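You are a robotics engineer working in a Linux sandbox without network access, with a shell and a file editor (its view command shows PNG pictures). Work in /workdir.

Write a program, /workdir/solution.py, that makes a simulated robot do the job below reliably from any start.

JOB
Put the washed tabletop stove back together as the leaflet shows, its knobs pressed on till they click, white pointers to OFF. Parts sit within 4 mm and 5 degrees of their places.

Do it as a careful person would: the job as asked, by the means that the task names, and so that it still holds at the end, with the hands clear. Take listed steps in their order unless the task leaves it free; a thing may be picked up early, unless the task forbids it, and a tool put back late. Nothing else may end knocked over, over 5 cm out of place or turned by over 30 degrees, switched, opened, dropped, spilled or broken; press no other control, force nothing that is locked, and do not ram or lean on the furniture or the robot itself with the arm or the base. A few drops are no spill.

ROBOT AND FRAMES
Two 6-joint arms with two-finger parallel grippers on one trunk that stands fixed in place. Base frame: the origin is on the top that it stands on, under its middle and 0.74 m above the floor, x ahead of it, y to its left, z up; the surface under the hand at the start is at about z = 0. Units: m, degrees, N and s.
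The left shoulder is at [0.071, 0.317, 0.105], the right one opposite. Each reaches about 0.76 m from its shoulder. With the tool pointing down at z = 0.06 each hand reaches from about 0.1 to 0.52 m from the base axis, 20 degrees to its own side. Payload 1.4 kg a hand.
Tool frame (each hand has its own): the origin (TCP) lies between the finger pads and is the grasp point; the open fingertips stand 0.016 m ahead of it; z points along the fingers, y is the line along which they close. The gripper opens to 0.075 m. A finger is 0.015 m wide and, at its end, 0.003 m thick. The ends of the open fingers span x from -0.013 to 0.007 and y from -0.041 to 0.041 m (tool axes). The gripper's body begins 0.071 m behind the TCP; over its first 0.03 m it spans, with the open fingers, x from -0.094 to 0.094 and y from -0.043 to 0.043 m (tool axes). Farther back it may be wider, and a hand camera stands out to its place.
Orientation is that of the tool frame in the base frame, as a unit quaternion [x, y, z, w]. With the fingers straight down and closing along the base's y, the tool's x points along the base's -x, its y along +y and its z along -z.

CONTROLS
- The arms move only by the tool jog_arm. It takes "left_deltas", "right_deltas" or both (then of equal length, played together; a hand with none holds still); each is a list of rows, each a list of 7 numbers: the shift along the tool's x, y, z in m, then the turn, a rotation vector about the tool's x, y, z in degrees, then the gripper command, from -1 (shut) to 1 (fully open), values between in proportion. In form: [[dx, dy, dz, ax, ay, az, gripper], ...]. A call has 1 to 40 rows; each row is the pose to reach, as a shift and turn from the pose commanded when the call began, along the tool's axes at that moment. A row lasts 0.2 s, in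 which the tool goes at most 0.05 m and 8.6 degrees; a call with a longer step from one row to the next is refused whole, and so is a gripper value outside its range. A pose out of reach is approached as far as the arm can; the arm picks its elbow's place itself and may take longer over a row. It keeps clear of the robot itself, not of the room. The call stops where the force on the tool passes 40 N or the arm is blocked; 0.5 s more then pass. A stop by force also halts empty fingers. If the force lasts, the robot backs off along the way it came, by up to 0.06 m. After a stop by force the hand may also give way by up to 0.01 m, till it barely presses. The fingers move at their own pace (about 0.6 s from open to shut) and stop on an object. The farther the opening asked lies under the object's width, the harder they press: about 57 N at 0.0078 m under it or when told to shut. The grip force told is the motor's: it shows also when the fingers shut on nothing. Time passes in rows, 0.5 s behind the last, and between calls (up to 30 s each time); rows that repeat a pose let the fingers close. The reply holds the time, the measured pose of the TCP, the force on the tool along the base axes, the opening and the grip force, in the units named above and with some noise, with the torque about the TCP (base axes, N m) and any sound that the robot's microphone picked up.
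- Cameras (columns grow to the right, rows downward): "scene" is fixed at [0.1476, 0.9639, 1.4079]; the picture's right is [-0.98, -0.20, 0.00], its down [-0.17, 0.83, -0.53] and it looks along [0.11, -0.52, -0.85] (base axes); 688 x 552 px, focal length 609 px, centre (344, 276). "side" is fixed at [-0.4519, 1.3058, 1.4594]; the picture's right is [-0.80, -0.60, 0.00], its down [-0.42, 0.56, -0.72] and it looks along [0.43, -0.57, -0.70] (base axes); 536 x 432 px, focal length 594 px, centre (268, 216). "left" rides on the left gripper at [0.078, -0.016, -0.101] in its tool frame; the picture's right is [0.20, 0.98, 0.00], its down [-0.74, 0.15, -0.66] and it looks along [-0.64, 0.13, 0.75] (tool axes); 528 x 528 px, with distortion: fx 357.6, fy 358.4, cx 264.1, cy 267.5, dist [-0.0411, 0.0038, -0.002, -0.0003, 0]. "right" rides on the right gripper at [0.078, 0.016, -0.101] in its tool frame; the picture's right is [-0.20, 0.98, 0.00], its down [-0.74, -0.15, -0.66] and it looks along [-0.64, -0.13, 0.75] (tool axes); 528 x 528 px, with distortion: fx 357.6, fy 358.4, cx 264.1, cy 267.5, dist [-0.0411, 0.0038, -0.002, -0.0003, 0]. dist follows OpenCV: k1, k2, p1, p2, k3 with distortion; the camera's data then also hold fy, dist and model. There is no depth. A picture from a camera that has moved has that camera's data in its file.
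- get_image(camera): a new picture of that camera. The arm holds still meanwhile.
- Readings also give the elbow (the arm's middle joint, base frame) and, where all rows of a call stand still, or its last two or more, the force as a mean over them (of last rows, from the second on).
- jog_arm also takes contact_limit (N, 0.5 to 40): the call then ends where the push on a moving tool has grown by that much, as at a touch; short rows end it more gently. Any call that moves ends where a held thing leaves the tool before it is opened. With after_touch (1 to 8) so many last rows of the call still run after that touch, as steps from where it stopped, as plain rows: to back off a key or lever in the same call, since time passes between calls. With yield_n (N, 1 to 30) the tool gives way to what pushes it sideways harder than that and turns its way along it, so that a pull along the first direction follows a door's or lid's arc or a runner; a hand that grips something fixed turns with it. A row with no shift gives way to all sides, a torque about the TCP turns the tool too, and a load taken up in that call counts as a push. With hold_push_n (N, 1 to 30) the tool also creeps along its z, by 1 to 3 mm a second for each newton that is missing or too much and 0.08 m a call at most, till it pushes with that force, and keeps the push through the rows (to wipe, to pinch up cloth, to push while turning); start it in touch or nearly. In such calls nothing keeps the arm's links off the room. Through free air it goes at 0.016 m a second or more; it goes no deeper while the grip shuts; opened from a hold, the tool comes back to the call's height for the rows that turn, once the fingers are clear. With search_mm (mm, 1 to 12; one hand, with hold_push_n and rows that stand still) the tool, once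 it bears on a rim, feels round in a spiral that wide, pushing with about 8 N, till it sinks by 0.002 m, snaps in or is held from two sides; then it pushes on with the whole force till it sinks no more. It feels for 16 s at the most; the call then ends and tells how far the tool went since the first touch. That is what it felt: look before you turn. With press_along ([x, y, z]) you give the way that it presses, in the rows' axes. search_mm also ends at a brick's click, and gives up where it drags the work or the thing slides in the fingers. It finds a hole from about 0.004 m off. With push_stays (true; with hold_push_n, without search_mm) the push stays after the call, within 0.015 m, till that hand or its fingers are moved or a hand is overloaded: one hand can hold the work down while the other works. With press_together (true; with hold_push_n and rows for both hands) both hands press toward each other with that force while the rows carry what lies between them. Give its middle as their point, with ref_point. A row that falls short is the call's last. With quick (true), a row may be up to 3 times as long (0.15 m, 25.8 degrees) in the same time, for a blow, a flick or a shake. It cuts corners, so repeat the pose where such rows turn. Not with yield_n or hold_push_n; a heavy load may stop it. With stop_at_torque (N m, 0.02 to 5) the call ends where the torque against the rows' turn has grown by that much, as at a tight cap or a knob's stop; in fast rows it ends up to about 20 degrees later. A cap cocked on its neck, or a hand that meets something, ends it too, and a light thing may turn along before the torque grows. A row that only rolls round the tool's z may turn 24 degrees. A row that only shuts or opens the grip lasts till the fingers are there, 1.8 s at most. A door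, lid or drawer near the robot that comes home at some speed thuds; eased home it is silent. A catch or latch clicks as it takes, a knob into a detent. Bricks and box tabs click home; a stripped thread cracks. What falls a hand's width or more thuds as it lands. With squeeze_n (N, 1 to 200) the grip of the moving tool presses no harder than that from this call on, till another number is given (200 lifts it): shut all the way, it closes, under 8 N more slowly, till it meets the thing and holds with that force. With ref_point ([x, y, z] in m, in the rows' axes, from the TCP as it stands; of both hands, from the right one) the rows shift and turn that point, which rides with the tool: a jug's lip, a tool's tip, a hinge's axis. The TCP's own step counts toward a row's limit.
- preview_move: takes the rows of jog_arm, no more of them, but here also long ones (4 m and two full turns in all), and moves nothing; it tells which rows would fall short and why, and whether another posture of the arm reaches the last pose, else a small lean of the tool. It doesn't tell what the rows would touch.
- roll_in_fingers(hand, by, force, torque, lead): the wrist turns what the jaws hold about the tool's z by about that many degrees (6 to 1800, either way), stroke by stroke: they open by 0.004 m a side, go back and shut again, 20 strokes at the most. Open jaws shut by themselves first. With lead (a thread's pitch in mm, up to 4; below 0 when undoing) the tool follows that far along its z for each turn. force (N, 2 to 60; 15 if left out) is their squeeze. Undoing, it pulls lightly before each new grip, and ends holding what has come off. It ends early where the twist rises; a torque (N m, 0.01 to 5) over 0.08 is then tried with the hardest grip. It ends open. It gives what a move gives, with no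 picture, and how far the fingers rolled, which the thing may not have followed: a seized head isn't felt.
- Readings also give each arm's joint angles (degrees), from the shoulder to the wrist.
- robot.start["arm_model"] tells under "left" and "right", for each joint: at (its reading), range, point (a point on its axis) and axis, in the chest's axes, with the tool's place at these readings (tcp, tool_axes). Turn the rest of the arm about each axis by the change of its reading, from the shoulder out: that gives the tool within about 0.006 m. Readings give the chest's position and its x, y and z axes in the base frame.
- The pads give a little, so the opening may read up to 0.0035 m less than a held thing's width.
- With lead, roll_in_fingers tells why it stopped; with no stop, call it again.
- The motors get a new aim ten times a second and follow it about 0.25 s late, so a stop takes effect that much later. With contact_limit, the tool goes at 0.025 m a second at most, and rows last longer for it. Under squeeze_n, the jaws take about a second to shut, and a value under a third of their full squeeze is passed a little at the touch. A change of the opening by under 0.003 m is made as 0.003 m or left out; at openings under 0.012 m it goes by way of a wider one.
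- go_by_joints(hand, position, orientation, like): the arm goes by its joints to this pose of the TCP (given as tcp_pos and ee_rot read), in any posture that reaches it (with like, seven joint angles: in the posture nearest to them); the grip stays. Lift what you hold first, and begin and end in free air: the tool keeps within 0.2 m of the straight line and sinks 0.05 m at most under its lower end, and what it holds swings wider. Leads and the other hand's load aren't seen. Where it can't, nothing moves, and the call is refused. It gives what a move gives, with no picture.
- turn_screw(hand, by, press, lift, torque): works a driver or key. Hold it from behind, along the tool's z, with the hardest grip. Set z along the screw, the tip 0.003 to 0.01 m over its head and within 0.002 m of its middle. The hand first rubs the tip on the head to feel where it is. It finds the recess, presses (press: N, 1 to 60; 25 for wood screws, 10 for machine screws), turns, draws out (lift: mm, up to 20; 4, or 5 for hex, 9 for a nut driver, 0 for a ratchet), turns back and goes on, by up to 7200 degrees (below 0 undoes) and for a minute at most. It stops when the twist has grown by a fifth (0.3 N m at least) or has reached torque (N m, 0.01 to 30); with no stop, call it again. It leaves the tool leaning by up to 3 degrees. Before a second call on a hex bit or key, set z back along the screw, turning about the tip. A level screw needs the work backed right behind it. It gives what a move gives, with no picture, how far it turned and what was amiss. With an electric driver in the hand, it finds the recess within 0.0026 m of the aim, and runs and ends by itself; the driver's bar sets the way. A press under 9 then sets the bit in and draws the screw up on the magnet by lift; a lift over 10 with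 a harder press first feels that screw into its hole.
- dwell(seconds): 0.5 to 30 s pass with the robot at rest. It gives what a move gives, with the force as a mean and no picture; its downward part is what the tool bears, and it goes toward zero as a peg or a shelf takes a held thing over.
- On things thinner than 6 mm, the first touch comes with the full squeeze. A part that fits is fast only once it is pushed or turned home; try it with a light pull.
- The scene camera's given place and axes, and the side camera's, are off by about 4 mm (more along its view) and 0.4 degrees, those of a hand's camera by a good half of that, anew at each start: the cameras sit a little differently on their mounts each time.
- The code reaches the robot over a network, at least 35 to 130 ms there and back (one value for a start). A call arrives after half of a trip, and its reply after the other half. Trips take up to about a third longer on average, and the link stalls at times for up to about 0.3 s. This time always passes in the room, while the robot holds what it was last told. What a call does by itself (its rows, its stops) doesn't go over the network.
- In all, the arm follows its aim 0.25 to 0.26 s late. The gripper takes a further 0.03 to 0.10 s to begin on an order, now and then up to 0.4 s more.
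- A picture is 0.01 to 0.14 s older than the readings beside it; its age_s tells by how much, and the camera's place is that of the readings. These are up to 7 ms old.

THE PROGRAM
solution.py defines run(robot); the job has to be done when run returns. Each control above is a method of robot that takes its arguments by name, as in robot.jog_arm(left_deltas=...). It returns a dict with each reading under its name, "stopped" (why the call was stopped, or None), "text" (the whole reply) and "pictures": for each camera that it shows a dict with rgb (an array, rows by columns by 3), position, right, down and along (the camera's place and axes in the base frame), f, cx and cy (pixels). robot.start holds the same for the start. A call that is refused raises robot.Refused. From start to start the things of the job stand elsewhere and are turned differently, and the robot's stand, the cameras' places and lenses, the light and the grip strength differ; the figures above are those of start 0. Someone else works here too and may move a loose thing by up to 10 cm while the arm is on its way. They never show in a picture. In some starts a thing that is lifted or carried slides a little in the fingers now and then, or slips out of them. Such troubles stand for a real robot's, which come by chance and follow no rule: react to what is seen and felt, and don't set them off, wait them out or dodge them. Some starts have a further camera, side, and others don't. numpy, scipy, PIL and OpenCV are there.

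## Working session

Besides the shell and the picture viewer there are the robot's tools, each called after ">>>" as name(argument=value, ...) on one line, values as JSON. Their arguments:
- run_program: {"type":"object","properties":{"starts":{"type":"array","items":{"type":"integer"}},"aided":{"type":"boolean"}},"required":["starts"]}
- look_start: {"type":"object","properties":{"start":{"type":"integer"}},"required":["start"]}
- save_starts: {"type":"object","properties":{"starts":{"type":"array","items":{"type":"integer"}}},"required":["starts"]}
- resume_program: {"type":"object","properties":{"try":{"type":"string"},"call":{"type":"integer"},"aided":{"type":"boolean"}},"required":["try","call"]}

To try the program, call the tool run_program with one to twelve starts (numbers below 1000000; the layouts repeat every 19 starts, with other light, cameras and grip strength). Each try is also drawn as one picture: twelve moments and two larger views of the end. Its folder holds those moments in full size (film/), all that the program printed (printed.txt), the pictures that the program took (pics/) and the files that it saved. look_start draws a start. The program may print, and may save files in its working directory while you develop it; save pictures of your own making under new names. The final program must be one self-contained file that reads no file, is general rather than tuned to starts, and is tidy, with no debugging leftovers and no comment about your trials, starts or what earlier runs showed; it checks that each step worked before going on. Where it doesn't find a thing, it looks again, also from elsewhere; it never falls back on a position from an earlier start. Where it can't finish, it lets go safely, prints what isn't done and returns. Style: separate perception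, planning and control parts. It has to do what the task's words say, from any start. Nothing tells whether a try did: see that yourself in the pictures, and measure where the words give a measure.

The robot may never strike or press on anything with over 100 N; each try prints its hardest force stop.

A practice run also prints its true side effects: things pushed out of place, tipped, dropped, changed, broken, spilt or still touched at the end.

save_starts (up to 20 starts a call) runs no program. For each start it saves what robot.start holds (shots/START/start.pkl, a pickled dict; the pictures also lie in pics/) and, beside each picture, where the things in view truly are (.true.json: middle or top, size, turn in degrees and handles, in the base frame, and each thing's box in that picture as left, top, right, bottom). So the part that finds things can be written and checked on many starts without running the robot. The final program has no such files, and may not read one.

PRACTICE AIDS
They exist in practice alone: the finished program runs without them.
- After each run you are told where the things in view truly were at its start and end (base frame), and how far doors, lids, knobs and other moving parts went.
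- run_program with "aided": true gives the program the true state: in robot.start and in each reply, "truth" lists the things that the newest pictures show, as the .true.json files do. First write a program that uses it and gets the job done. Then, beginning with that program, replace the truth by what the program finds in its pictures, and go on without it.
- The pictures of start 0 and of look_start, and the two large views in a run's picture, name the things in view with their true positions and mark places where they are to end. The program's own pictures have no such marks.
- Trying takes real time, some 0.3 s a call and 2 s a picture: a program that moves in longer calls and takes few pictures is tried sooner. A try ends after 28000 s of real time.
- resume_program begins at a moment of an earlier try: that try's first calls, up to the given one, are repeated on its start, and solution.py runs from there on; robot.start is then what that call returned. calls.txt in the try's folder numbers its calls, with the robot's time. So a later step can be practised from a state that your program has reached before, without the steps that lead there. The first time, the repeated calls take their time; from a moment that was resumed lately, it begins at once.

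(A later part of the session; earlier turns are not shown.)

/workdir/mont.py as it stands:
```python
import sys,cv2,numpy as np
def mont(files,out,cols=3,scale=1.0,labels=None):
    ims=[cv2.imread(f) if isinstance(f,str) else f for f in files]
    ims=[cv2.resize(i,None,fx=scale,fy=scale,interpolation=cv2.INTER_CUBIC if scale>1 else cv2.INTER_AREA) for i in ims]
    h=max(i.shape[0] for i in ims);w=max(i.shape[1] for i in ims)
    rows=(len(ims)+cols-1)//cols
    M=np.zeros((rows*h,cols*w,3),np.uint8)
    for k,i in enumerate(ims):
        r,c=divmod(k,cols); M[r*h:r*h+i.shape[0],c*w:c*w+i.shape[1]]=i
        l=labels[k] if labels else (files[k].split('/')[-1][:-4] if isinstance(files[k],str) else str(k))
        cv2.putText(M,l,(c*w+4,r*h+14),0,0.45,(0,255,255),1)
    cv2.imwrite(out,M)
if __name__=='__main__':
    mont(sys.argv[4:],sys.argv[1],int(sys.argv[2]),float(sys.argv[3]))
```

```bash
cd /workdir/src; cat h_task.py
```

```text
# ======================================================================
# Task
# ======================================================================
class Workshop:
    """The robot together with what it knows of the table: moving about, and looking."""
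    DRIFT = 0.0012      # how far a calibrated camera may be from where it is believed to be

    def __init__(self, robot):
        self.robot = robot
        self.arms = {name: Arm(robot, name) for name in SIDE}
        self.samples = robot.start["pictures"]
        self.mounts = {name: inv(read_pose(robot.start, name)) @ camera_pose(self.samples[name]) for name in SIDE}
        self.calibration = self.uncalibrated(self.samples["scene"])
        self.things = []
        self.parked = set()
        self.unseen = {}
        self.tried = []

    def uncalibrated(self, picture):
        """A calibration that knows only roughly where a fixed camera's picture has the stove."""
        return Calibration(self.mounts, guess_stove(View(picture, Lens(picture), camera_pose(picture))))

    @property
    def stove(self):
        return self.calibration.stove

    @property
    def floor(self):
        """The height that hands keep above, for the sake of parts that haven't been found."""
        return 0.095 if self.lacking([GUARD]) else 0.06

    def model(self, arm):
        return self.calibration.arms[arm.name]

    def tool(self, arm):
        return self.model(arm).tool(arm.q)

    def other(self, arm):
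        return self.arms["left" if arm.name == "right" else "right"]

    def lens(self, arm):
        return Lens(self.samples[arm.name], self.model(arm).mount, arm.width)

    def bodies(self, without=None):
        return fixtures(self.stove) + fittings(self.stove) + self.covers(without)

    def covers(self, without=None):
        return [(thing.kind.shape, thing.frame) for thing in self.things if thing is not without]

    def space(self, arm, without=None, alone=False):
        """The room that an arm has; if it is to be alone, with the other arm taken as parked."""
        other = self.other(arm)
        q = parking(self.space(other)) if alone and other.name not in self.parked else other.q
        return Space(self.model(arm), self.bodies(without), arm_points(other.side, q), self.floor, self.tried)

    def nearest_arm(self, point):
        return min(self.arms.values(), key=lambda arm: norm(point - arm_base(arm.side)))

    def on_stove(self, point):
        return (abs(apply(inv(self.stove), point))[:2] < [PLATE_DEPTH / 2 + 0.005, PLATE_WIDTH / 2 + 0.005]).all()

    def beneath(self, frame):
        """Where a part would lie if it fell straight down."""
        return upright(frame, PLATE_HEIGHT if self.on_stove(frame[:3, 3]) else TABLE_LEVEL)

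    # ------------------------------------------------------------------ moving
    def park(self, arm):
        if arm.name not in self.parked:
            self.drive(arm, parking(self.space(arm)))
            self.parked.add(arm.name)

    def park_both(self):
        for arm in sorted(self.arms.values(), key=lambda arm: abs(self.tool(arm)[1, 3])):
            self.park(arm)

    def move(self, arm, goal, load=None, without=None):
        """Take an arm through free air to a posture, the other arm out of its way first."""
        self.park(self.other(arm))
        self.drive(arm, goal, load, without)

    def drive(self, arm, goal, load=None, without=None):
        self.parked.discard(arm.name)
        if not arm.aim_known:
            arm.rezero()
        path = self.space(arm, without).route(arm.q, goal, arm.width, load)
        if path is None:
            raise Setback("no way was found for the %s arm" % arm.name)
        arm.travel(path, 1.0 if load is None else 0.6)

    def postures(self, arm, tools):
        path, room = self.model(arm).joints(tools)
        if room.min() < -DEG:
            raise Setback("a move is out of the %s arm's reach" % arm.name)
        return path

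    def line(self, arm, tool, heights):
        """Postures with the tool at these heights above a pose."""
        return self.postures(arm, pose(pos=np.outer(heights, UP)) @ tool)

    def lift(self, arm, height):
        """Raise the hand straight up by a height, or as far as the arm can."""
        path, room = self.model(arm).joints(pose(pos=np.outer(np.linspace(0, height, 8)[1:], UP)) @ self.tool(arm))
        path = path[np.minimum.accumulate(room) > -DEG]
        if len(path):
            arm.follow(np.vstack([arm.q, path]))

    # ------------------------------------------------------------------ looking
    def picture(self, arm, doubt=None, fewest=np.inf):
        """A view from the hand's camera.

        With a doubt, its pose is set right by the stove in it; if that shows at least the fewest
        words, the calibration learns from it.
        """
        picture = self.robot.get_image(camera=arm.name)["pictures"][arm.name]
        read_camera = camera_pose(picture)
        view = View(picture, self.lens(arm), self.model(arm).camera(arm.q, read_camera))
        if doubt:
            if arm.width > FULL_OPENING - 0.0005:
                self.calibration.add_fingertips(arm.name, view)
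            seen, information, words = sight_stove(view, self.stove, doubt, self.covers())
            stove_in_camera = inv(view.frame) @ seen
            if words >= fewest:
                self.calibration.add(arm.name, arm.q, read_camera, stove_in_camera, information)
            view.frame = self.stove @ inv(stove_in_camera)
        return view

    def calibrate(self, arm, count=8):
        """Look at the stove's lettering from postures as unlike each other as can be."""
        used = []
        for _ in range(2 * count):
            sightings = len(self.calibration.sightings[arm.name])
            if sightings >= count:
                break
            model, words = self.model(arm), apply(self.stove, [place for _, place in LETTERING])
            targets = apply(self.stove, [[STEM_X + 0.02, k * BURNER_PITCH / 2, 0] for k in range(-2, 3)])
            q = np.vstack([viewpoints(model, target, [0.2, 0.25, 0.3]) for target in targets])
            seen = coverage(model, self.lens(arm), q, words, 25, 0.4).sum(1)
            weights = [1, 1, 1, 1, 1, 0.4]
            novelty = np.min([norm((q - old) * weights) for old in used], 0) if used else 0.2 * seen
            posture = first_clear(self.space(arm, alone=True), q,
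                                  np.where(seen >= 5, -novelty - 0.03 * seen, np.inf), arm.width)
            if posture is None:
                break
            used.append(posture)
            self.move(arm, posture)
            self.picture(arm, 0.02 if sightings < 2 else 0.008 if sightings < 5 else 0.005, 5 if sightings < 2 else 4)
        if len(self.calibration.sightings[arm.name]) < 3:
            raise Setback("the %s hand's camera doesn't find the stove" % arm.name)

    def look_at(self, arm, target, distance=0.18, earlier=(), alone=True):
        """A steep view of a point from about a distance, and from elsewhere than the earlier views.

        If the arm isn't to be alone, the other one stays where it is.
        """
        model = self.model(arm)
        aimed, others = viewpoints(model, target, [0.18, 0.21, 0.24, 0.28, 0.33]), overviews(model)
        q = np.vstack([aimed, others[coverage(model, self.lens(arm), others, target[None], 40, 0.6)[:, 0]]])
        eyes = (model.tool(q) @ model.mount)[:, :3, 3]
        costs = (4 * abs(norm(target - eyes) - distance) + abs(np.arccos(unit(eyes - target)[:, 2]) - 0.45)
                 + 0.2 * abs(q[:, 5]) + (np.arange(len(q)) >= len(aimed))
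                 + sum(np.clip(1 - norm(eyes - view.eye) / 0.1, 0, 1) for view in earlier))
        posture = first_clear(self.space(arm, alone=alone), q, costs, FULL_OPENING, 0.015)
        if posture is None:
            raise Setback("the %s arm can't get a look at a place" % arm.name)
        arm.open_wide()
        (self.move if alone else self.drive)(arm, posture)
        return self.picture(arm, self.DRIFT if target[2] > PLATE_HEIGHT and self.on_stove(target) else None, 4)

    def look_twice(self, arm, target, distance, alone=True):
        """Two views of a point, from different sides."""
        first = self.look_at(arm, target, distance, alone=alone)
        return [first, self.look_at(arm, target, distance, [first], alone)]

    def table_points(self, arm):
        """Places beside the stove that the arm can reach."""
        x, y = (grid.ravel() for grid in np.meshgrid(np.arange(-0.27, 0.31, 0.03), np.arange(0.25, 0.68, 0.03)))
        points = np.c_[x + self.stove[0, 3], y * arm.side + self.stove[1, 3], 0 * x + BOARD_HEIGHT]
        reach = norm((points - arm_base(arm.side))[:, :2])
        return points[(reach > 0.07) & (reach < 0.69)]

    def sweep(self, arm, most):
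        """Views over the table on an arm's side, of those places first that have been shown least."""
        points, q = self.table_points(arm), overviews(self.model(arm))
        worth = self.unseen.get(arm.name, np.ones(1))
        worth = self.unseen[arm.name] = np.resize(worth, len(points)) / worth.max()
        shown = coverage(self.model(arm), self.lens(arm), q, points, 35, 0.45)
        for _ in range(most):
            gain = shown @ worth
            posture = first_clear(self.space(arm, alone=True), q, np.where(gain > 0, -gain, np.inf), arm.width)
            if posture is None or (worth > 0.1).mean() < 0.03:
                return
            chosen = norm(q - posture).argmin()
            worth[shown[chosen]] *= 0.15
            shown[chosen] = False
            self.move(arm, posture)
            yield self.picture(arm)

    # ------------------------------------------------------------------ keeping track of the parts
    def lacking(self, kinds):
        return [kind for kind in kinds if sum(thing.kind is kind for thing in self.things) < len(kind.seats)]

    def has_room(self, thing):
        """Whether a part could really be there, clear of stove, leaflet, walls and robot."""
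        least = 0.4 * min(thing.kind.radius, 0.02)
        return all(shape.distance(apply(inv(frame), [thing.middle]))[0] > (0 if shape is CASING else least)
                   for shape, frame in fixtures(self.stove))

    def is_gone(self, view, thing):
        covers, ray = self.bodies(thing), thing.middle - view.eye
        if norm(ray) > 0.33 or -unit(ray)[2] < 0.6 or share_in_view(view, thing.kind, thing.frame, covers) < 0.85:
            return False
        again = track(view, thing.kind, thing.frame, [0.005] * 3 + [0.05] * 3, covers, 8)
        return again.score < 0.5 or not has_hue(view, thing.kind, again.frame)

    def take_stock(self, view):
        """Bring the list of the parts that lie beside the stove up to date with a view."""
        screens = [(CASING, self.stove)] + [(thing.kind.shape, thing.frame) for thing in self.things
                                            if thing.kind is GUARD or self.on_stove(thing.middle)]
        found = [thing for thing in find_parts(view, TABLE_LEVEL, screens) if self.has_room(thing)]
        for old in list(self.things):
            lying = old.kind is not GUARD and not self.on_stove(old.middle)
            if lying and not any(overlap(old, new) for new in found) and self.is_gone(view, old):
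                self.things.remove(old)
        for new in found:
            rivals = [old for old in self.things if old.seat is None and overlap(old, new)]
            if all(old.doubtful or merit(new) > merit(old) - 0.08 for old in rivals):
                self.things = [old for old in self.things if old not in rivals] + [new]

    def spot(self, view, kind, last=None):
        """Look in a view for an unlisted part of a kind, lying anyhow; last is where it may have fallen."""
        others = [thing for thing in self.things if not thing.doubtful]
        covers = fixtures(self.stove) + fittings(self.stove) + [(other.kind.shape, other.frame) for other in others]
        starts = [] if last is None else [last]
        for level in (TABLE_LEVEL, PLATE_HEIGHT + 0.008):
            places = np.vstack([seeds(view, kind.family, level, covers[:2]), rim_seeds(view, kind, level)])
            starts += [shift(*place) for place in places if self.on_stove(place) == (level > PLATE_HEIGHT)
                       and (last is None or norm(place - last[:3, 3]) < 0.14)]
        fits = [fit_fallen(view, kind, start, covers) for start in starts]
        fits = [thing for thing in fits if well_seen(view, thing, covers) and self.has_room(thing)
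                and not any(mistakable(view, thing, other) for other in others)]
        if fits:
            self.things.append(max(fits, key=lambda thing: thing.score))

    def survey(self, kinds, views_per_arm, closely=False):
        """Look over the table on both sides until parts of all the kinds are known."""
        for arm in sorted(self.arms.values(), key=lambda arm: arm.name in self.parked):
            views = []
            for view in self.sweep(arm, views_per_arm):
                self.take_stock(view)
                views.append(view)
                for kind in self.lacking(kinds) if closely else ():
                    self.spot(view, kind)
                if not self.lacking(kinds):
                    return
            guard = find_guard(views, BOARD_HEIGHT) if self.lacking([GUARD]) else None
            if guard is not None:
                self.things.append(Thing(GUARD, guard))
            if not self.lacking(kinds):
                return

    def search(self, kind):
        """Look for a missing part: round the stove, then on it, then round it more closely."""
        self.survey([kind], 6)
        if kind is GUARD:
            return
        for y in BURNERS.values():
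            if self.lacking([kind]):
                target = apply(self.stove, [0, y * BURNER_PITCH, 0.01])
                self.spot(self.look_at(self.nearest_arm(target), target, 0.26), kind)
        if self.lacking([kind]):
            self.survey([kind], 6, closely=True)

    def locate(self, thing, arm):
        """Look closely where a part is believed to be, and round there; returns it as found, or None."""
        if thing.kind is GUARD:
            return self.locate_guard(thing)
        thing.doubtful, views, found = True, [], []
        kin = [other for other in self.things if other.kind is thing.kind and other is not thing]
        for distance in (0.16 + 1.1 * thing.kind.radius, 0.3):
            views.append(self.look_at(arm, thing.middle, distance, views))
            for examine in (self.take_stock, functools.partial(self.spot, kind=thing.kind, last=thing.frame)):
                if not found:
                    examine(views[-1])
                    found = [new for new in self.things if new.kind is thing.kind and new is not thing
                             and not any(norm(new.middle - other.middle) < new.kind.radius for other in kin)]
            if found:
                break
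        if thing in self.things:
            self.things.remove(thing)
        return min(found, key=lambda new: norm(new.middle - thing.middle), default=None)

    def see_guard(self, thing, distance=0.21):
        """The guard as two views of either end show it."""
        ends = sorted(apply(thing.frame, [[0, y, 0.05] for y in (-0.195, 0.195)]),
                      key=lambda end: self.nearest_arm(end).name in self.parked)
        views = [view for end in ends for view in self.look_twice(self.nearest_arm(end), end, distance)]
        sight = guard_on_stove if self.on_stove(thing.middle) else standing_guard
        seen = sight(views, thing.frame, self.bodies(thing))
        print("   guard", round(seen.score, 2), show(inv(thing.frame) @ seen.frame))
        return seen

    def locate_guard(self, thing):
        seen = self.see_guard(thing)
        self.things.remove(thing)
        if seen.score < 0.35:
            return None
        self.things.append(seen)
        return seen

    def rests(self, thing, views):
        """Whether a part rests at its pose. The given views are tried first, and new ones are added to them."""
        kind, bodies, tries = thing.kind, self.bodies(thing), []
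        if kind is GUARD:
            return self.guard_rests(thing)
        waiting = [view for view in views if norm(view.eye - thing.middle) < 0.3 and view.shows(thing.middle, 0)]
        for _ in range(len(waiting) + 2):
            if not waiting:
                waiting = [self.look_at(self.nearest_arm(thing.middle), thing.middle, 0.16 + kind.radius, tries)]
                views += waiting
            tries.append(waiting.pop())
            seen = track(tries[-1], kind, thing.frame, [0.003] * 3 + [0.1] * 3, bodies, 8)
            print("   rests", round(seen.score, 2), show(inv(thing.frame) @ seen.frame))
            if rests_at(seen, thing.frame):
                return True
        return False

    def guard_rests(self, thing):
        """Whether the guard stands at its pose; if it doesn't, it is listed where it is seen."""
        for distance in (0.21, 0.27):
            seen = self.see_guard(thing, distance)
            if rests_at(seen, thing.frame):
                return True
        thing.frame = seen.frame
        return False
```

```bash
cd /workdir/src; cat i_job.py; cd ..; cat dev.py tail4.py ed.py only_guard.py
```

```text
@dataclasses.dataclass
class Load:
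    """A part in a hand."""
    thing: Thing
    hold: np.ndarray        # its pose in the tool frame
    width: float
    origin: np.ndarray      # where it was taken from


class Handler:
    """Picks parts up and sets them down with one arm, checking each move by sight and feel."""

    def __init__(self, shop, arm):
        self.shop, self.arm = shop, arm

    def rise(self, kind):
        self.shop.lift(self.arm, hover_height(kind))

    def let_go(self, kind, width):
        self.arm.grip(open_for(width))
        self.rise(kind)

    def hover_over(self, thing, plan):
        """Go over a part and fit the planned grip to a picture from there; returns how far that moved it."""
        shop, arm, kind = self.shop, self.arm, thing.kind
        arm.open_wide()
        shop.move(arm, shop.postures(arm, shift(z=hover_height(kind)) @ plan.tool))
        seen = self.see_under(shop.picture(arm), thing)
        print("   under", round(seen.score, 2), show(inv(thing.frame) @ seen.frame))
        if seen.score < 0.45:
            thing.doubtful = True
            raise Setback("the %s isn't under the hand" % kind.name)
        frame, moved = settled(seen, thing.frame), norm(seen.middle - thing.middle)
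        plan.tool, thing.frame = frame @ inv(thing.frame) @ plan.tool, frame
        return moved

    def see_under(self, view, thing):
        return track(view, thing.kind, thing.frame, [0.005] * 3 + [0.04] * 3, self.shop.bodies(thing), 12)

    def pick(self, thing, plan):
        shop, arm, kind = self.shop, self.arm, thing.kind
        tip = apply(inv(thing.frame) @ plan.tool, finger_points(plan.width, 1))[:, 2].min()
        heights, gate = descent(hover_height(kind), kind.height - tip + 0.005, 0)
        arm.grip(open_for(plan.width))
        rows = arm.rehearse(shop.line(arm, plan.tool, heights), gate, 0.0015)
        thing.doubtful = True
        trouble = arm.run(np.vstack([rows, rows[-1]]))
        short = (inv(plan.tool) @ shop.tool(arm))[:3, 3]
        print("   reach", short * 1e3)
        if trouble or norm(short) > 0.006:
            self.rise(kind)
            raise Setback("the fingers didn't get down to the %s" % kind.name)
        arm.grip(0)
        print("   width", arm.width)
        if not arm.holds(plan.width):
            self.let_go(kind, plan.width)
            raise Setback("the fingers missed the %s" % kind.name)
        hold = centred(inv(shop.tool(arm)) @ thing.frame, plan.hold)
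        return Load(thing, hold, plan.width, thing.frame)

    def feel_hold(self, load):
        if not self.arm.holds(load.width):
            raise Setback("the %s has slipped" % load.thing.kind.name)

    def see_hold(self, load):
        """Take a picture, and measure in it how the part lies in the fingers."""
        self.feel_hold(load)
        view, tool, thing = self.shop.picture(self.arm), self.shop.tool(self.arm), load.thing
        seen = track_held(view, thing.kind, tool, load.hold)
        print("   hold", round(seen.score, 2), show(inv(tool @ load.hold) @ seen.frame))
        if seen.score < 0.4:
            raise Setback("the %s can't be made out in the hand" % thing.kind.name)
        thing.frame, load.hold = seen.frame, inv(tool) @ seen.frame
        return view

    def carry(self, load, targets, costs=0.0):
        """Take the load over that one of the targets which suits the hand best, and return it."""
        shop, arm, kind = self.shop, self.arm, load.thing.kind
        costs = costs + tool_costs(shop.space(arm, load.thing, alone=True), targets @ inv(load.hold),
                                   open_for(load.width), hover_height(kind), 0, caution=0)
        if not np.isfinite(costs.min()):
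            raise Setback("the %s can't be set down as it is held" % kind.name)
        target = targets[costs.argmin()]
        hover = shop.postures(arm, shift(z=hover_height(kind)) @ target @ inv(load.hold))
        shop.move(arm, hover, apply(load.hold, outline(kind)), load.thing)
        return target

    def lower(self, load, target, lead):
        """Bring the load straight down until it rests."""
        heights, gate = descent(hover_height(load.thing.kind), lead + 0.005, -0.003)
        rows = self.arm.rehearse(self.shop.line(self.arm, target @ inv(load.hold), heights), gate, 0.0006)
        self.arm.must(self.arm.run(np.vstack([rows, rows[-1]])))

    def height_over(self, load, target):
        print("   down", show(inv(target) @ self.shop.tool(self.arm) @ load.hold))
        return (self.shop.tool(self.arm) @ load.hold - target)[2, 3]

    def put(self, load, place, guided):
        """Bring the load to a seat, over what guides it there, or to a free place; returns its pose at rest."""
        return self.insert(load, place) if guided else self.set_down(load, place)

    def set_down(self, load, place, look=True):
        target = self.carry(load, *tipped(load.thing.kind, place, load.hold))
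        if look:
            self.see_hold(load)
        self.lower(load, target, 0.002)
        self.let_go(load.thing.kind, load.width)
        return place

    def insert(self, load, seat):
        """Bring the load home on a seat and let go; returns the seat as the hand's camera has it."""
        kind = load.thing.kind
        for attempt in range(4):
            target = self.carry(load, alike(kind, seat))
            target = self.sighted(self.see_hold(load), kind, target)
            if self.slip_on(load, target, attempt):
                self.let_go(kind, load.width)
                return target
            self.rise(kind)
        raise Setback("the %s doesn't go home" % kind.name)

    def sighted(self, view, kind, seat):
        """A seat's pose as a view has the stove, and what the part goes onto there."""
        shop = self.shop
        drifted = sight_stove(view, shop.stove, shop.DRIFT, shop.covers())[0] @ inv(shop.stove) @ seat
        seen = sight_seat(view, kind, drifted, shop.bodies()) if kind.guide else None
        print("   seat", (drifted - seat)[:3, 3] * 1e3, None if seen is None else (seen - seat)[:3, 3] * 1e3)
        return drifted if seen is None else seen

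    def slip_on(self, load, target, attempt):
        """Lower a round part over its guide, feeling for it if it catches; knobs are pressed till they click."""
        arm, kind = self.arm, load.thing.kind
        arm.clicked = False
        self.lower(load, target, kind.lead)
        down = -self.shop.tool(arm)[2, :3]
        if self.height_over(load, target) > kind.lead / 2:
            arm.feel_round(down, 0.003 + 0.001 * attempt)
        if self.height_over(load, target) > kind.lead / 2:
            return False
        for force in (22, 30) if kind is KNOB else ():
            if not arm.clicked:
                arm.press(down, force)
        return arm.clicked or kind is not KNOB

    def ways_out(self, load, stops):
        """How a load may be put down after a setback: at a stop, back where it was, or where it is."""
        return ([functools.partial(self.put, load, *stop) for stop in stops[:1]]
                + [functools.partial(self.set_down, load, load.origin, look) for look in (True, False)]
                + [functools.partial(self.touch_down, load)])

    def unload(self, load, stops):
        """Get the hand empty after a setback."""
        arm, thing = self.arm, load.thing
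        for way in self.ways_out(load, stops):
            if arm.holds(load.width, 0.02):
                with going_on():
                    self.rise(thing.kind)
                    thing.frame = way()
                    return
        thing.frame = self.shop.beneath(self.shop.tool(arm) @ load.hold)
        self.let_go(thing.kind, load.width)

    def touch_down(self, load):
        """Lower the load where it is until it meets something, and let go."""
        shop, arm = self.shop, self.arm
        frame = shop.tool(arm) @ load.hold
        drop = apply(frame, outline(load.thing.kind))[:, 2].min() - shop.beneath(frame)[2, 3]
        arm.run(shop.line(arm, shop.tool(arm), np.linspace(0, -drop, 12)), contact_limit=10)
        frame = shop.tool(arm) @ load.hold
        self.let_go(load.thing.kind, load.width)
        return frame


class GuardHandler(Handler):
    """Handles the wind guard. It is too long for the holding hand's camera, so the other hand watches."""

    def see_under(self, view, thing):
        line = [swings(end, 0.012, 0) for end in (GUARD.radius, -GUARD.radius)]
        return sight_guard([view], TRIM, thing.frame, 2 * line, self.shop.bodies(thing))

    def pick(self, thing, plan):
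        load = super().pick(thing, plan)
        self.arm.burden = apply(load.hold, UP * GUARD.height / 2)
        return load

    def let_go(self, kind, width):
        self.arm.burden = None
        super().let_go(kind, width)

    def see_hold(self, load):
        self.feel_hold(load)
        load.thing.frame = self.shop.tool(self.arm) @ load.hold

    def ways_out(self, load, stops):
        return [functools.partial(self.touch_down, load)]

    def insert(self, load, seat):
        for attempt in range(8):
            with going_on():
                load.hold = load.hold @ inv(self.carry(load, alike(GUARD, seat))) @ seat
                self.thread(load, seat, attempt)
                self.let_go(GUARD, load.width)
                return seat
            self.feel_hold(load)
            self.rise(GUARD)
        raise Setback("the wind guard doesn't go home")

    def thread(self, load, seat, attempt):
        """Work the guard into its clips, the end at the other hand first.

        Later attempts are watched from elsewhere, and aim the second end a little aside.
        """
        shop, arm, first = self.shop, self.arm, -self.arm.side
        distance, aside = 0.21 + 0.03 * (attempt % 3), 1.5 * (attempt // 2) * (-1) ** attempt
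        self.watch(load, seat, distance)
        arm.weave(shop.postures(arm, guard_poses(seat, first, FIRST_END_IN) @ inv(load.hold)), 8)
        across, _, height = self.watch(load, seat, distance)[0]
        if abs(across) > 0.0035 or height > 0.022:
            raise Setback("the guard's first end missed its clip")
        arm.weave(shop.postures(arm, guard_poses(seat, first, SECOND_END_IN + [0, aside, 0, 0, 0]) @ inv(load.hold)))
        across, _, height = self.watch(load, seat, distance).T
        if abs(across).max() > 0.005 or height.max() > 0.014:
            raise Setback("the guard's second end missed its clip")

    def watch(self, load, seat, distance):
        """Measure with both hands' cameras how the guard is held; returns where its ends are."""
        shop, arm, thing, first = self.shop, self.arm, load.thing, -self.arm.side
        self.see_hold(load)
        views = shop.look_twice(shop.other(arm), apply(shop.stove, CLIP_VIEW * [1, first, 1]), distance, alone=False)
        views.append(shop.picture(arm, shop.DRIFT))
        seen = guard_in_hand(views, thing.frame, inv(load.hold)[1, 3], first * GUARD.radius, shop.bodies(thing))
        print("   both", round(seen.score, 2), show(inv(thing.frame) @ seen.frame), guard_ends(seat, first, seen.frame).ravel() * 1e3)
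        if seen.score < 0.42:
            raise Setback("the wind guard can't be made out in the hand")
        thing.frame, load.hold = seen.frame, inv(shop.tool(arm)) @ seen.frame
        return guard_ends(seat, first, seen.frame)


class Assembly:
    """Puts the parts on the stove, step by step as the leaflet shows."""
    PATIENCE = 12   # transfers that may be begun for one seat

    def __init__(self, robot):
        self.shop = Workshop(robot)
        self.spots, self.holders = [], []

    def prepare(self):
        """Find the stove and calibrate the arms on it, then look for the parts."""
        shop = self.shop
        for camera in 2 * [name for name in shop.samples if name not in SIDE]:
            with going_on():
                shop.park_both()
                for arm in shop.arms.values():
                    shop.calibrate(arm)
                break
            with going_on():
                shop.park_both()
            shop.calibration = shop.uncalibrated(shop.robot.get_image(camera=camera)["pictures"][camera])
        else:
            raise Setback("the stove wasn't found")
        with going_on():
            shop.survey(KINDS, 8)
        self.spots = board_spots(shop.things)
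        self.holders = [dataclasses.replace(thing) for thing in self.loose(GUARD)]

    def build(self, steps=STEPS):
        for kinds in steps:
            for kind, seat in self.far_to_near(kinds):
                self.fill(kind, seat)

    def inspect(self):
        """Look over the parts that lie on top; one that isn't on its seat counts as loose again."""
        views = []
        for thing in sorted(self.shop.things, key=lambda thing: thing.middle[1]):
            if thing.seat is not None and thing.kind not in [BOWL] + RINGS and not self.shop.rests(thing, views):
                thing.seat, thing.doubtful = None, True

    def finish(self):
        """Take the hands clear, and tell what is left undone."""
        for _ in range(2):
            with going_on():
                self.shop.park_both()
        missing = [kind.name for kind, _ in self.open_seats(KINDS)]
        print("Not put on: %s." % ", ".join(missing) if missing else "The stove is back together.")

    def open_seats(self, kinds):
        taken = [(thing.kind, thing.seat) for thing in self.shop.things]
        return [(kind, k) for kind in kinds for k in range(len(kind.seats)) if (kind, k) not in taken]

    def loose(self, kind):
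        return [thing for thing in self.shop.things if thing.kind is kind and thing.seat is None]

    def far_to_near(self, kinds):
        """The open seats, farthest from where the parts lie first, so that the nearer ones can serve as stops."""
        supply = np.mean([thing.middle for kind in kinds for thing in self.loose(kind)] or [np.zeros(3)], 0)
        return sorted(self.open_seats(kinds), key=lambda seat: -norm(
            (self.shop.stove @ seat[0].seats[seat[1]])[:3, 3] - supply))

    def stops(self, thing, seat):
        """Where a part may be set down on its way, and whether it goes over a guide there."""
        shop, kind = self.shop, thing.kind
        if kind is GUARD:
            return []
        if kind.is_wide:
            places = [shop.stove @ kind.seats[k] for _, k in self.open_seats([kind]) if k != seat]
        else:
            places = [shop.stove @ pose(rot_z(yaw * DEG), (-0.066, y * BURNER_PITCH, 0))
                      for y in (-0.5, 0.5) for yaw in range(0, 360, 45 if kind is KNOB else 360)]
        others = [other for other in shop.things if other.seat is None and other is not thing]
        stops = [(place, kind.is_wide) for place in places
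                 if not any(overlap(other, Thing(kind, place)) for other in others)]
        spots = free_spots(self.spots, kind, others + self.holders + [thing])
        return stops + [(place, False) for place in spots]

    def plan(self, thing, seat, arms=tuple(SIDE)):
        spaces = {name: self.shop.space(arm, thing, alone=True) for name, arm in self.shop.arms.items()}
        return plan_transfer(spaces, thing, self.shop.stove @ thing.kind.seats[seat], self.stops(thing, seat), arms)

    def fill(self, kind, seat):
        """Get a part onto a seat, looking again and starting over after each setback."""
        for _ in range(self.PATIENCE):
            with going_on():
                self.transfer(kind, seat)
            if (kind, seat) not in self.open_seats([kind]):
                return
        raise Setback("no %s could be put on" % kind.name)

    def choose(self, kind, seat):
        """The part to move next and the hand for it; what lies on the stove or on other parts goes first."""
        shop = self.shop
        for thing in self.loose(kind):
            if thing.doubtful and thing in shop.things:
                shop.locate(thing, shop.nearest_arm(thing.middle))
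        if shop.lacking([kind]):
            shop.search(kind)
        things = [thing for thing in self.loose(kind) if shop.on_stove(thing.middle)] or self.loose(kind)
        plans = [(plan.cost - 200 * thing.middle[2], plan.arm, thing)
                 for thing in things for plan in [self.plan(thing, seat)] if plan]
        if not plans:
            for thing in things:
                thing.doubtful = True
            raise Setback("no %s is within reach" % kind.name)
        _, name, thing = min(plans, key=lambda option: option[0])
        return thing, (GuardHandler if kind is GUARD else Handler)(shop, shop.arms[name])

    def line_up(self, hand, thing, seat):
        """Hover over a part until a picture from there confirms the grip that is planned."""
        for _ in range(4):
            plan = self.plan(thing, seat, [hand.arm.name])
            if plan is None:
                raise Setback("the %s can't be gripped" % thing.kind.name)
            self.shop.tried.append(plan.tool)
            if hand.hover_over(thing, plan) < 0.008:
                return plan
        raise Setback("the %s doesn't hold still in the pictures" % thing.kind.name)

    def transfer(self, kind, seat):
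        """Move one part one leg of its way to a seat."""
        shop = self.shop
        thing, hand = self.choose(kind, seat)
        if not shop.on_stove(thing.middle):
            thing = shop.locate(thing, hand.arm)
        if thing is None:
            raise Setback("the %s isn't where it was" % kind.name)
        plan = self.line_up(hand, thing, seat)
        print(" >", kind.name, seat, plan.arm, "final" if plan.final else "stop", "cost %.1f" % plan.cost, "lean %.0f" % (np.arccos(min(1, -plan.tool[2, 2])) / DEG))
        load = hand.pick(thing, plan)
        shop.tried.pop()
        try:
            hand.rise(kind)
            hand.see_hold(load)
            thing.frame = hand.put(load, plan.target, plan.guided)
        except Setback as setback:
            print("Setback:", setback)
            shop.tried.append(shop.tool(hand.arm))
            hand.unload(load, self.stops(thing, seat))
            return
        hand.arm.open_wide()
        if not shop.rests(thing, [] if kind is GUARD else [shop.picture(hand.arm)]):
            raise Setback("the %s doesn't rest as it should" % kind.name)
        thing.doubtful = False
        if plan.final:
            thing.frame, thing.seat = shop.stove @ kind.seats[seat], seat


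def run(robot):
    job = Assembly(robot)
    with going_on():
        job.prepare()
        job.build()
        job.inspect()
        job.build()
    job.finish()


# ---------------------------------------------------------------- dev logging
import pickle as _pk, time as _tm, sys as _sys, traceback as _tb
class _Log:
    def __init__(s, r):
        s.r = r; s.start = r.start; s.Refused = r.Refused; s.f = open('log.pk', 'wb'); s.n = 0; s.truth = r.start.get('truth'); s.put('start', {}, r.start); s.clock = 0
    def put(s, name, kw, rep):
        d = dict(rep); d['pictures'] = {k: {**p, 'rgb': cv2.imencode('.png', p['rgb'])[1]} for k, p in rep.get('pictures', {}).items()}
        _pk.dump((name, kw, d), s.f); s.f.flush()
    def note(s, name, **kw): _pk.dump(('note', name, kw), s.f); s.f.flush()
    def __getattr__(s, name):
        def call(**kw):
            try: rep = getattr(s.r, name)(**kw)
            except s.r.Refused as e: print('REFUSED', name, str(e)[:200]); _pk.dump(('refused', kw, str(e)), s.f); raise
            s.n += 1; s.put(name, kw, rep); s.truth = rep.get('truth', s.truth); s.clock = rep.get('clock', s.clock)
            if rep.get('stopped'): print('  STOP', s.n, rep['stopped'])
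            return rep
        return call
def _instrument(robot,job):
    w=job.shop; g=globals(); pic=w.picture; trk=g['track']; reh=Arm.rehearse; run_=Arm.run
    def picture(arm,*a,**k):
        v=pic(arm,*a,**k); v.n=robot.n; robot.note('view',frame=v.frame,arm=arm.name,width=arm.width,mount=w.model(arm).mount,tool=w.tool(arm),stove=w.stove,n=robot.n,tag=_sys._getframe(1).f_code.co_name,things=[(t.kind.name,t.frame,t.seat) for t in w.things]); return v
    def track(view,kind,frame,*a,**k):
        r=trk(view,kind,frame,*a,**k); robot.note('track',n=view.n,kind=kind.name,prior=frame,frame=r.frame,score=r.score,tag=_sys._getframe(1).f_code.co_name); return r
    def run(s,rows,**k):
        r=run_(s,rows,**k); robot.note('run',n=robot.n,arm=s.name,last=np.array(rows)[-1],q=s.q,tag=_sys._getframe(1).f_code.co_name); return r
    def rehearse(s,path,gate,tol,*a):
        robot.note('rehearse',n=robot.n,arm=s.name,path=path,gate=gate,tol=tol); return reh(s,path,gate,tol,*a)
    w.picture=picture; g['track']=track; Arm.rehearse=rehearse; Arm.run=run
def show(f):
    return (to_vector(f) * ([1e3] * 3 + [1 / DEG] * 3)).round(1)
def run(robot):
    robot=_Log(robot); t0=_tm.process_time(); job=Assembly(robot); w=job.shop; np.set_printoptions(precision=1,suppress=True,linewidth=150)
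    out=open('dev.txt','w'); real=print
    def pr(*a):
        real('%3d'%robot.n,*a,file=out,flush=True)
        if not str(a[0]).startswith(' '): real(robot.n,*a)
    globals()['print']=pr
    _instrument(robot,job)
    try:
        with going_on():
            job.prepare(); print(' lacking',[k.name for k in w.lacking(KINDS)],len(w.things))
            job.build(_STEPS); print(' inspect'); job.inspect(); job.build(_STEPS)
        job.finish()
    except Exception: print(_tb.format_exc(limit=-3))
    print('cpu',round(_tm.process_time()-t0),'clock',robot.clock)
_STEPS=STEPS
def sub(f,a,b,n=1):
    f=[x for x in __import__('glob').glob('/workdir/src/%s_*.py'%f)][0] if len(f)==1 else f
    s=open(f).read(); assert s.count(a)>=1,(f,a); open(f,'w').write(s.replace(a,b) if n==0 else s.replace(a,b,n))
def cut(f,a,b,new):
    f=[x for x in __import__('glob').glob('/workdir/src/%s_*.py'%f)][0] if len(f)==1 else f
    s=open(f).read(); i=s.index(a); j=s.index(b,i+1) if b else len(s); open(f,'w').write(s[:i]+new+s[j:])
_STEPS=[[GUARD]]
```

```bash
cd /workdir; cat o6.py; cat plan.py; cat g2.py; cat g7.py; sed -n 1,200p lib.py
```

```text
from lib import *
from scipy.optimize import least_squares
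B=pickle.load(open('o5.pkl','rb')); rows=pickle.load(open('o2.pkl','rb'))
B+=[(r[2],round(r[4],3),r[3]) for r in rows if 'body' in r[5]][::1]
W=[];OWN=[]
for name,op,q in B:
    side=SIDE[name]; pts,rad=hand_spheres(side,op); tool,j,ax=chain(side,q); w=apply(tool,pts); b=arm_base(side)
    OWN.append(segment_distance(w[None],j[None,1],j[None,2])[0]-rad); W.append(w-b*[1,1,0])
W=np.array(W);OWN=np.array(OWN); cam=np.arange(200)>=192
def parts(p):
    r2,rc,bx,by,bz,m=p
    own=(OWN-np.where(cam,rc,r2)).min(1)
    d=abs(W-[0,0,-1])-[bx,by,bz+1]; box=(norm(np.maximum(d,0))+np.minimum(d.max(-1),0)-rad).min(1)-m
    return own,box
for p0 in ([0.043,0.035,0.02,0.08,0.02,0.02],[0.043,0.035,0.03,0.1,0.06,0.01]):
  r=least_squares(lambda p:np.minimum(*parts(p)),p0,loss='soft_l1',f_scale=0.003); own,box=parts(r.x); e=np.minimum(own,box)*1e3
  print((r.x*1e3).round(1),np.percentile(e,[1,5,25,50,75,95,99]).round(1),(box<own).mean(),e[-32:].round())
scatter([(np.clip(own*1e3,-20,60),np.clip(box*1e3,-20,60),(OWN-np.where(cam,r.x[1],r.x[0])).argmin(1)>=192,'own/box')])
from lib import *
s0,_=shot(0); mounts={h:inv(read_pose(s0,h))@camera_pose(s0['pictures'][h]) for h in SIDE}
def spaces(S,things,without):
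    B=fixtures(S)+fittings(S)+[(t.kind.shape,t.frame) for t in things if t is not without]
    M={h:ArmModel(SIDE[h],mounts[h]) for h in SIDE}
    return {h:Space(M[h],B,arm_points(-SIDE[h],parking(Space(M['left' if h=='right' else 'right'],B,np.array([[0,0,5.]]),0.05))),0.05) for h in SIDE}
def tilted(t,S):
    if t.tilt<5 or t.kind is GUARD: return t
    p=t.middle; y=p[1]-S[1,3]; f=t.kind.family
    d=180 if f=='knob' or p[0]<0.2 else -90 if f=='ring' and y<0.28 or f=='bowl' and y<-0.56 else 0
    t.frame=pose(rot_z(d*DEG)@rot_y(t.tilt*DEG)@rot_z(-d*DEG)@t.frame[:3,:3],p)@shift(z=-t.kind.height/2); return t
def layout(i):
    s,ts=shot(i); S=true_stove(ts); return S,[tilted(t,S) for t in truth_things(ts)]+[Thing(KNOB,pose(rot_z(i*1.3),[*k,0])) for k in pickle.load(open('extra_knobs.pkl','rb'))[i]]
if __name__=='__main__':
 for i in (range(int(sys.argv[1]),19,2) if len(sys.argv)==2 else map(int,sys.argv[2:])):
    S,th=layout(i); out=[]; spots=board_spots(th); holders=[dataclasses.replace(t) for t in th if t.kind is GUARD]; t0=time.time()
    for step in STEPS:
        todo=sorted([(k,j) for k in step for j in range(len(k.seats))],key=lambda kj:kj[0].seats[kj[1]][1,3]*(-1 if kj[0].family in('bowl','cover') else 1))
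        for k,j in todo:
            seat=S@k.seats[j]; txt=''; cur=None
            for _ in range(3):
                c=[cur] if cur else [t for t in th if t.kind is k and t.seat is None]
                if not c: txt='?'; break
                P=[]
                for t in c:
                    if k.family in('bowl','support'): stops=[S@x for n,x in enumerate(k.seats) if n!=j]
                    elif k is GUARD: stops=[]
                    else: stops=[S@pose(rot_z(a*DEG),(-0.066,y,0)) for y in(-.073,.073) for a in(range(0,360,45) if k is KNOB else[0])]
                    stops=[x for x in stops if not any(o.kind.family==k.family and norm((o.frame-x)[:3,3])<0.03 for o in th)]
                    stops=[(x,k.is_wide) for x in stops]+([] if k is GUARD else [(x,False) for x in free_spots(spots,k,[o for o in th if o.seat is None]+holders)])
                    p=plan_transfer(spaces(S,th,t),t,seat,stops)
                    if p: P.append((p.cost,p,t))
                if not P: txt+='FAIL'+str([t.frame[:2,3].round(2).tolist() for t in c]); t=c[0]; t.frame=seat; t.seat=j; break
                _,p,t=min(P,key=lambda x:x[0]); sl=abs((inv(t.frame)@p.tool)[2,1])>0.02; t.frame=p.target; cur=t; txt+='%s%.0f%s%s/%.0f'%(p.arm[0],tilt_of(p.tool*[1,-1,-1,1])/DEG,'s' if k is KNOB and p.width>0.02 else '','*'*int(sl),p.cost)+('' if p.final else '>' if p.target[2,3]>0.04 else '>>')
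                if p.final: t.seat=j; break
            out.append(txt)
        out.append('|')
    print(i,' '.join(out),'%.0fs'%(time.time()-t0),flush=True)
from plan import *
for k in KINDS: print(k.name,np.isinf(grips(k)[2]).reshape(-1,len(LEANS)).astype(int).tolist()[:3] if np.isinf(grips(k)[2]).any() else 'ok')
for i in range(19):
    S,th=layout(i); g=[t for t in th if t.kind is GUARD][0]
    rest=[Thing(k,S@s,seat=0) for k in [BOWL,SUPPORT] for s in k.seats]+[t for t in th if t.kind is KNOB]
    out=[]
    for things in (rest+[g],th):
        p=plan_transfer(spaces(S,things,g),g,S@GUARD.seats[0],[])
        if p is None: out.append('none'); continue
        h=inv(p.hold); out.append('%s lean %.0f tcp y %.0f z %.0f cost %.1f'%(p.arm,tilt_of(p.tool*[1,-1,-1,1])/DEG,h[1,3]*1e3,h[2,3]*1e3,p.cost))
    print(i,out)
from plan import *
for run in sys.argv[1:]:
    L,V=runviews(run); v=[v for v in V if any(k=='wind guard' for k,f,s in v.note['things'])][6]; S=v.note['stove']; th=believed(v); g=[t for t in th if t.kind is GUARD][0]
    rest=[Thing(k,S@s,seat=0) for k in [BOWL,SUPPORT] for s in k.seats]
    M={h:model_from(V,h) for h in SIDE}
    print(run,S[:3,3].round(3),round(yaw_of(S)/DEG,1),g.frame[:3,3].round(3),round(yaw_of(g.frame)/DEG))
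    seat=S@GUARD.seats[0]
    for h in SIDE:
        o='left' if h=='right' else 'right'
        bodies=fixtures(S)+fittings(S)+[(t.kind.shape,t.frame) for t in rest]
        sp=Space(M[h],bodies,arm_points(SIDE[o],np.array([75*SIDE[o],-8,94,78,0,0])*DEG),0.06)
        for y in (-30,-60):
          for tip in (40,49,58):
            out=[]
            for lean in (24,30,35,40,45,52):
                hold=pinch((0,y),90,lean,tip,(67,75))
                tool=(seat if h=='right' else seat@pose(rot_z(np.pi)))@hold
                body=(lambda c,r:(GUARD.shape.distance(apply(hold,c[c[:,2]<-0.06]))-r[c[:,2]<-0.06]).min())(*hand_spheres(SIDE[h],0.0))
                rooms=[M[h].joints(shift(z=hov)@tool)[1]/DEG for hov in (0,0.04,0.059)]
                pick=max(min(M[h].joints(shift(z=hov)@g.frame@pose(rot_z(a))@hold)[1] for hov in (0,0.045)) for a in (0,np.pi))/DEG
                out.append('%d: %3.0f %3.0f %3.0f p%3.0f b%3.0f'%(lean,*np.maximum(rooms,-9),max(pick,-9),body*1e3))
            print(h,y,tip,' | '.join(out))
import glob,sys,os,pickle,json,time
for _f in sorted(glob.glob('/workdir/src/[a-z]_*.py')): exec(compile(open(_f).read(),_f,'exec'))
from mont import mont
np.set_printoptions(precision=2,suppress=True,linewidth=180)
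def bgr(a): return np.ascontiguousarray(a[...,::-1]).astype('u1')
def overlay(v,items,ctr=None,half=70,z=3,gam=0.75,col=(0,255,0),step=0.002):
    if ctr is None: x0=y0=0; size=tuple(int(k*z) for k in v.lens.size)
    else: x0,y0=(np.round(v.project(np.array(ctr)))-half).astype(int); size=(int(2*half*z),)*2
    A=np.array([[z,0,-(x0-0.5)*z-0.5],[0,z,-(y0-0.5)*z-0.5]],float)
    im=cv2.warpAffine(bgr((v.rgb/255.)**gam*255),A,size,flags=cv2.INTER_CUBIC)
    for it in items:
        P,_=visible_edges(v,it[0],it[1],step)
        for p in v.project(P)@A[:,:2].T+A[:,2]: cv2.circle(im,tuple(np.round(p).astype(int)),1 if z>1.5 else 0,it[2] if len(it)>2 else col,-1)
    return im
def read_pose(d,h): return pose(Rotation.from_quat(d[h+'_ee_rot']).as_matrix(),d[h+'_tcp_pos'])
def oldlog(run):
    L=pickle.load(open(f'/workdir/runs/{run}/log.pkl','rb')); out=[]
    mounts={h:inv(read_pose(L[0],h))@camera_pose(L[0]['pics'][h]) for h in SIDE}
    for d in L:
        if 'left_tcp_pos' in d: last=d
        if d['kind']=='pic' and d['cam'] in SIDE:
            h=d['cam']; out.append((h,inverse(SIDE[h],read_pose(last,h)),d['pics'][h],last[h+'_gripper_width']))
    return L[0],mounts,out
def readlog(run):
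    out=[]
    with open(glob.glob(f'/workdir/runs/{run}*')[0]+'/log.pk','rb') as f:
        while True:
            try: out.append(pickle.load(f))
            except Exception: return out
def decode(p): return {**p,'rgb':cv2.imdecode(p['rgb'],1)}
def truth_things(ts):
    out=[]
    for t in ts:
        for k in KINDS:
            if k.name in t['name']:
                yaw=(t['yaw']+(90 if k in(KNOB,GUARD) else 0))*DEG; th=Thing(k,pose(rot_z(yaw),np.array(t['centre'])-UP*k.height/2)); th.tilt=t['tilt']; out.append(th)
    return out
def shot(i):
    s=pickle.load(open(f'/workdir/shots/{i}/start.pkl','rb')); ts={}
    for f in glob.glob(f'/workdir/shots/{i}/pics/*.true.json'):
        for t in json.load(open(f))['things']: ts[t['name'],tuple(t['centre'])]=t
    return s,list(ts.values())
def true_stove(ts):
    t=[t for t in ts if 'tabletop stove' in t['name']][0]; return pose(rot_z((t['yaw']+90)*DEG),[*t['centre'][:2],PLATE_HEIGHT])@shift(-0.007)
def dataset(run):
    L=readlog(run); cal=[e[2] for e in L if e[0]=='note' and e[1]=='cal'][0]; V=[]; ts={}
    for e in L:
        if e[0]=='get_image' or e[0]=='start':
            for t in e[2].get('truth',[]): ts[t['name'],tuple(t['centre'])]=t
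        if e[0]=='get_image': last=e[2]
        if e[0]=='note' and e[1]=='view':
            n=e[2]; h=n['arm']; p=decode(last['pictures'][h]); m=ArmModel(SIDE[h],cal['mounts'][h],cal['errors'][h])
            v=View(p,Lens(p,m.mount,n['width']),n['frame']); v.tag=n['tag']; v.arm=h; V.append(v)
    ts=list(ts.values()); fix=cal['stove']@inv(true_stove(ts)); th=truth_things(ts)
    for t in th: t.frame=(fix if run.startswith('008') else shift(*(cal['stove']-true_stove(ts))[:3,3]))@t.frame
    return cal,V,th
RUNS=['008_start3']+[f'009_start{i}' for i in (39,40,42,43,47,53)]
def runviews(run):
    L=readlog(run); V=[]; s=L[0][2]
    for e in L:
        if e[0]=='get_image': last=e[2]
        if e[0]=='note' and e[1]=='view':
            n=e[2]; h=n['arm']; p=decode(last['pictures'][h]); v=View(p,Lens(p,n['mount'],n['width']),n['frame']); v.note=n; v.n=n['n']; v.tag=n['tag']; v.arm=h; v.truth=last.get('truth'); V.append(v)
    return L,V
KN={k.name:k for k in KINDS}
def believed(v): return [Thing(KN[k],f,seat=s) for k,f,s in v.note['things']]
def showviews(spec,z=0.75,cols=4,out='v/a.png'):
    ims=[]
    for run,ns in spec:
        L,V=runviews(run)
        for n in ns:
            v=min(V,key=lambda v:abs(v.n-n)); im=overlay(v,[(t.kind.shape,t.frame) for t in believed(v)],z=z,step=0.004)
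            cv2.putText(im,f'{run[-2:]}:{v.n} {v.tag}',(20,14),0,0.45,(0,255,255),1); ims.append(im)
    mont(ims,out,cols)
def model_from(V,h):
    """arm errors refitted from logged (q, tool) pairs"""
    from scipy.optimize import least_squares
    vs=[v for v in V if v.arm==h][-12:]; q=np.array([v.q for v in vs]); T=np.array([v.note['tool'] for v in vs])
    def f(e):
        g=to_vector(inv(ArmModel(SIDE[h],vs[0].note['mount'],e).tool(q))@T); return np.r_[(g/([0.0005]*3+[0.002]*3)).ravel(),(e-ArmModel.USUAL)/ArmModel.SPREAD]
    return ArmModel(SIDE[h],vs[0].note['mount'],least_squares(f,ArmModel.USUAL,x_scale=ArmModel.SPREAD).x)
_rv=runviews
def runviews(run):
    L,V=_rv(run); last=L[0][2]; Q={}; n=0
    for e in L:
        if e[0] not in('note','start','refused'):
            n+=1
            if 'left_tcp_pos' in e[2]: last=e[2]
            Q[n]=last
    for v in V: v.reply=Q[v.n]; v.q=posture_of(v.reply,v.arm)
    return L,V
def mkview(t):
    l=Lens.__new__(Lens); l.__dict__=t[1]; return View({'rgb':t[0]},l,t[2])

def scatter(panels,path='v/a.png',size=480):
    ims=[]
    for x,y,c,title in panels:
        im=np.full((size,size,3),255,np.uint8); x,y=np.array(x,float),np.array(y,float)
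        lo=np.floor(np.array([x.min(),y.min()])/10)*10; hi=np.ceil(np.array([x.max(),y.max()])/10)*10
        f=lambda a,b:(int(30+(a-lo[0])/(hi[0]-lo[0])*(size-40)),int(size-20-(b-lo[1])/(hi[1]-lo[1])*(size-40)))
        st=10 if (hi-lo).max()<=120 else 20
        for g in np.arange(lo[0],hi[0]+1,st): cv2.line(im,f(g,lo[1]),f(g,hi[1]),(225,)*3); cv2.putText(im,'%d'%g,(f(g,0)[0]-8,size-6),0,0.3,(0,0,0))
        for g in np.arange(lo[1],hi[1]+1,st): cv2.line(im,f(lo[0],g),f(hi[0],g),(225,)*3); cv2.putText(im,'%d'%g,(2,f(0,g)[1]+3),0,0.3,(0,0,0))
        for a,b,k in zip(x,y,c): cv2.circle(im,f(a,b),2,[(255,0,0),(0,160,0),(0,0,255),(0,160,200),(200,0,200)][int(k)%5],-1)
        cv2.putText(im,title,(40,12),0,0.4,(0,0,0)); ims.append(im)
    cv2.imwrite(path,np.hstack(ims))
```

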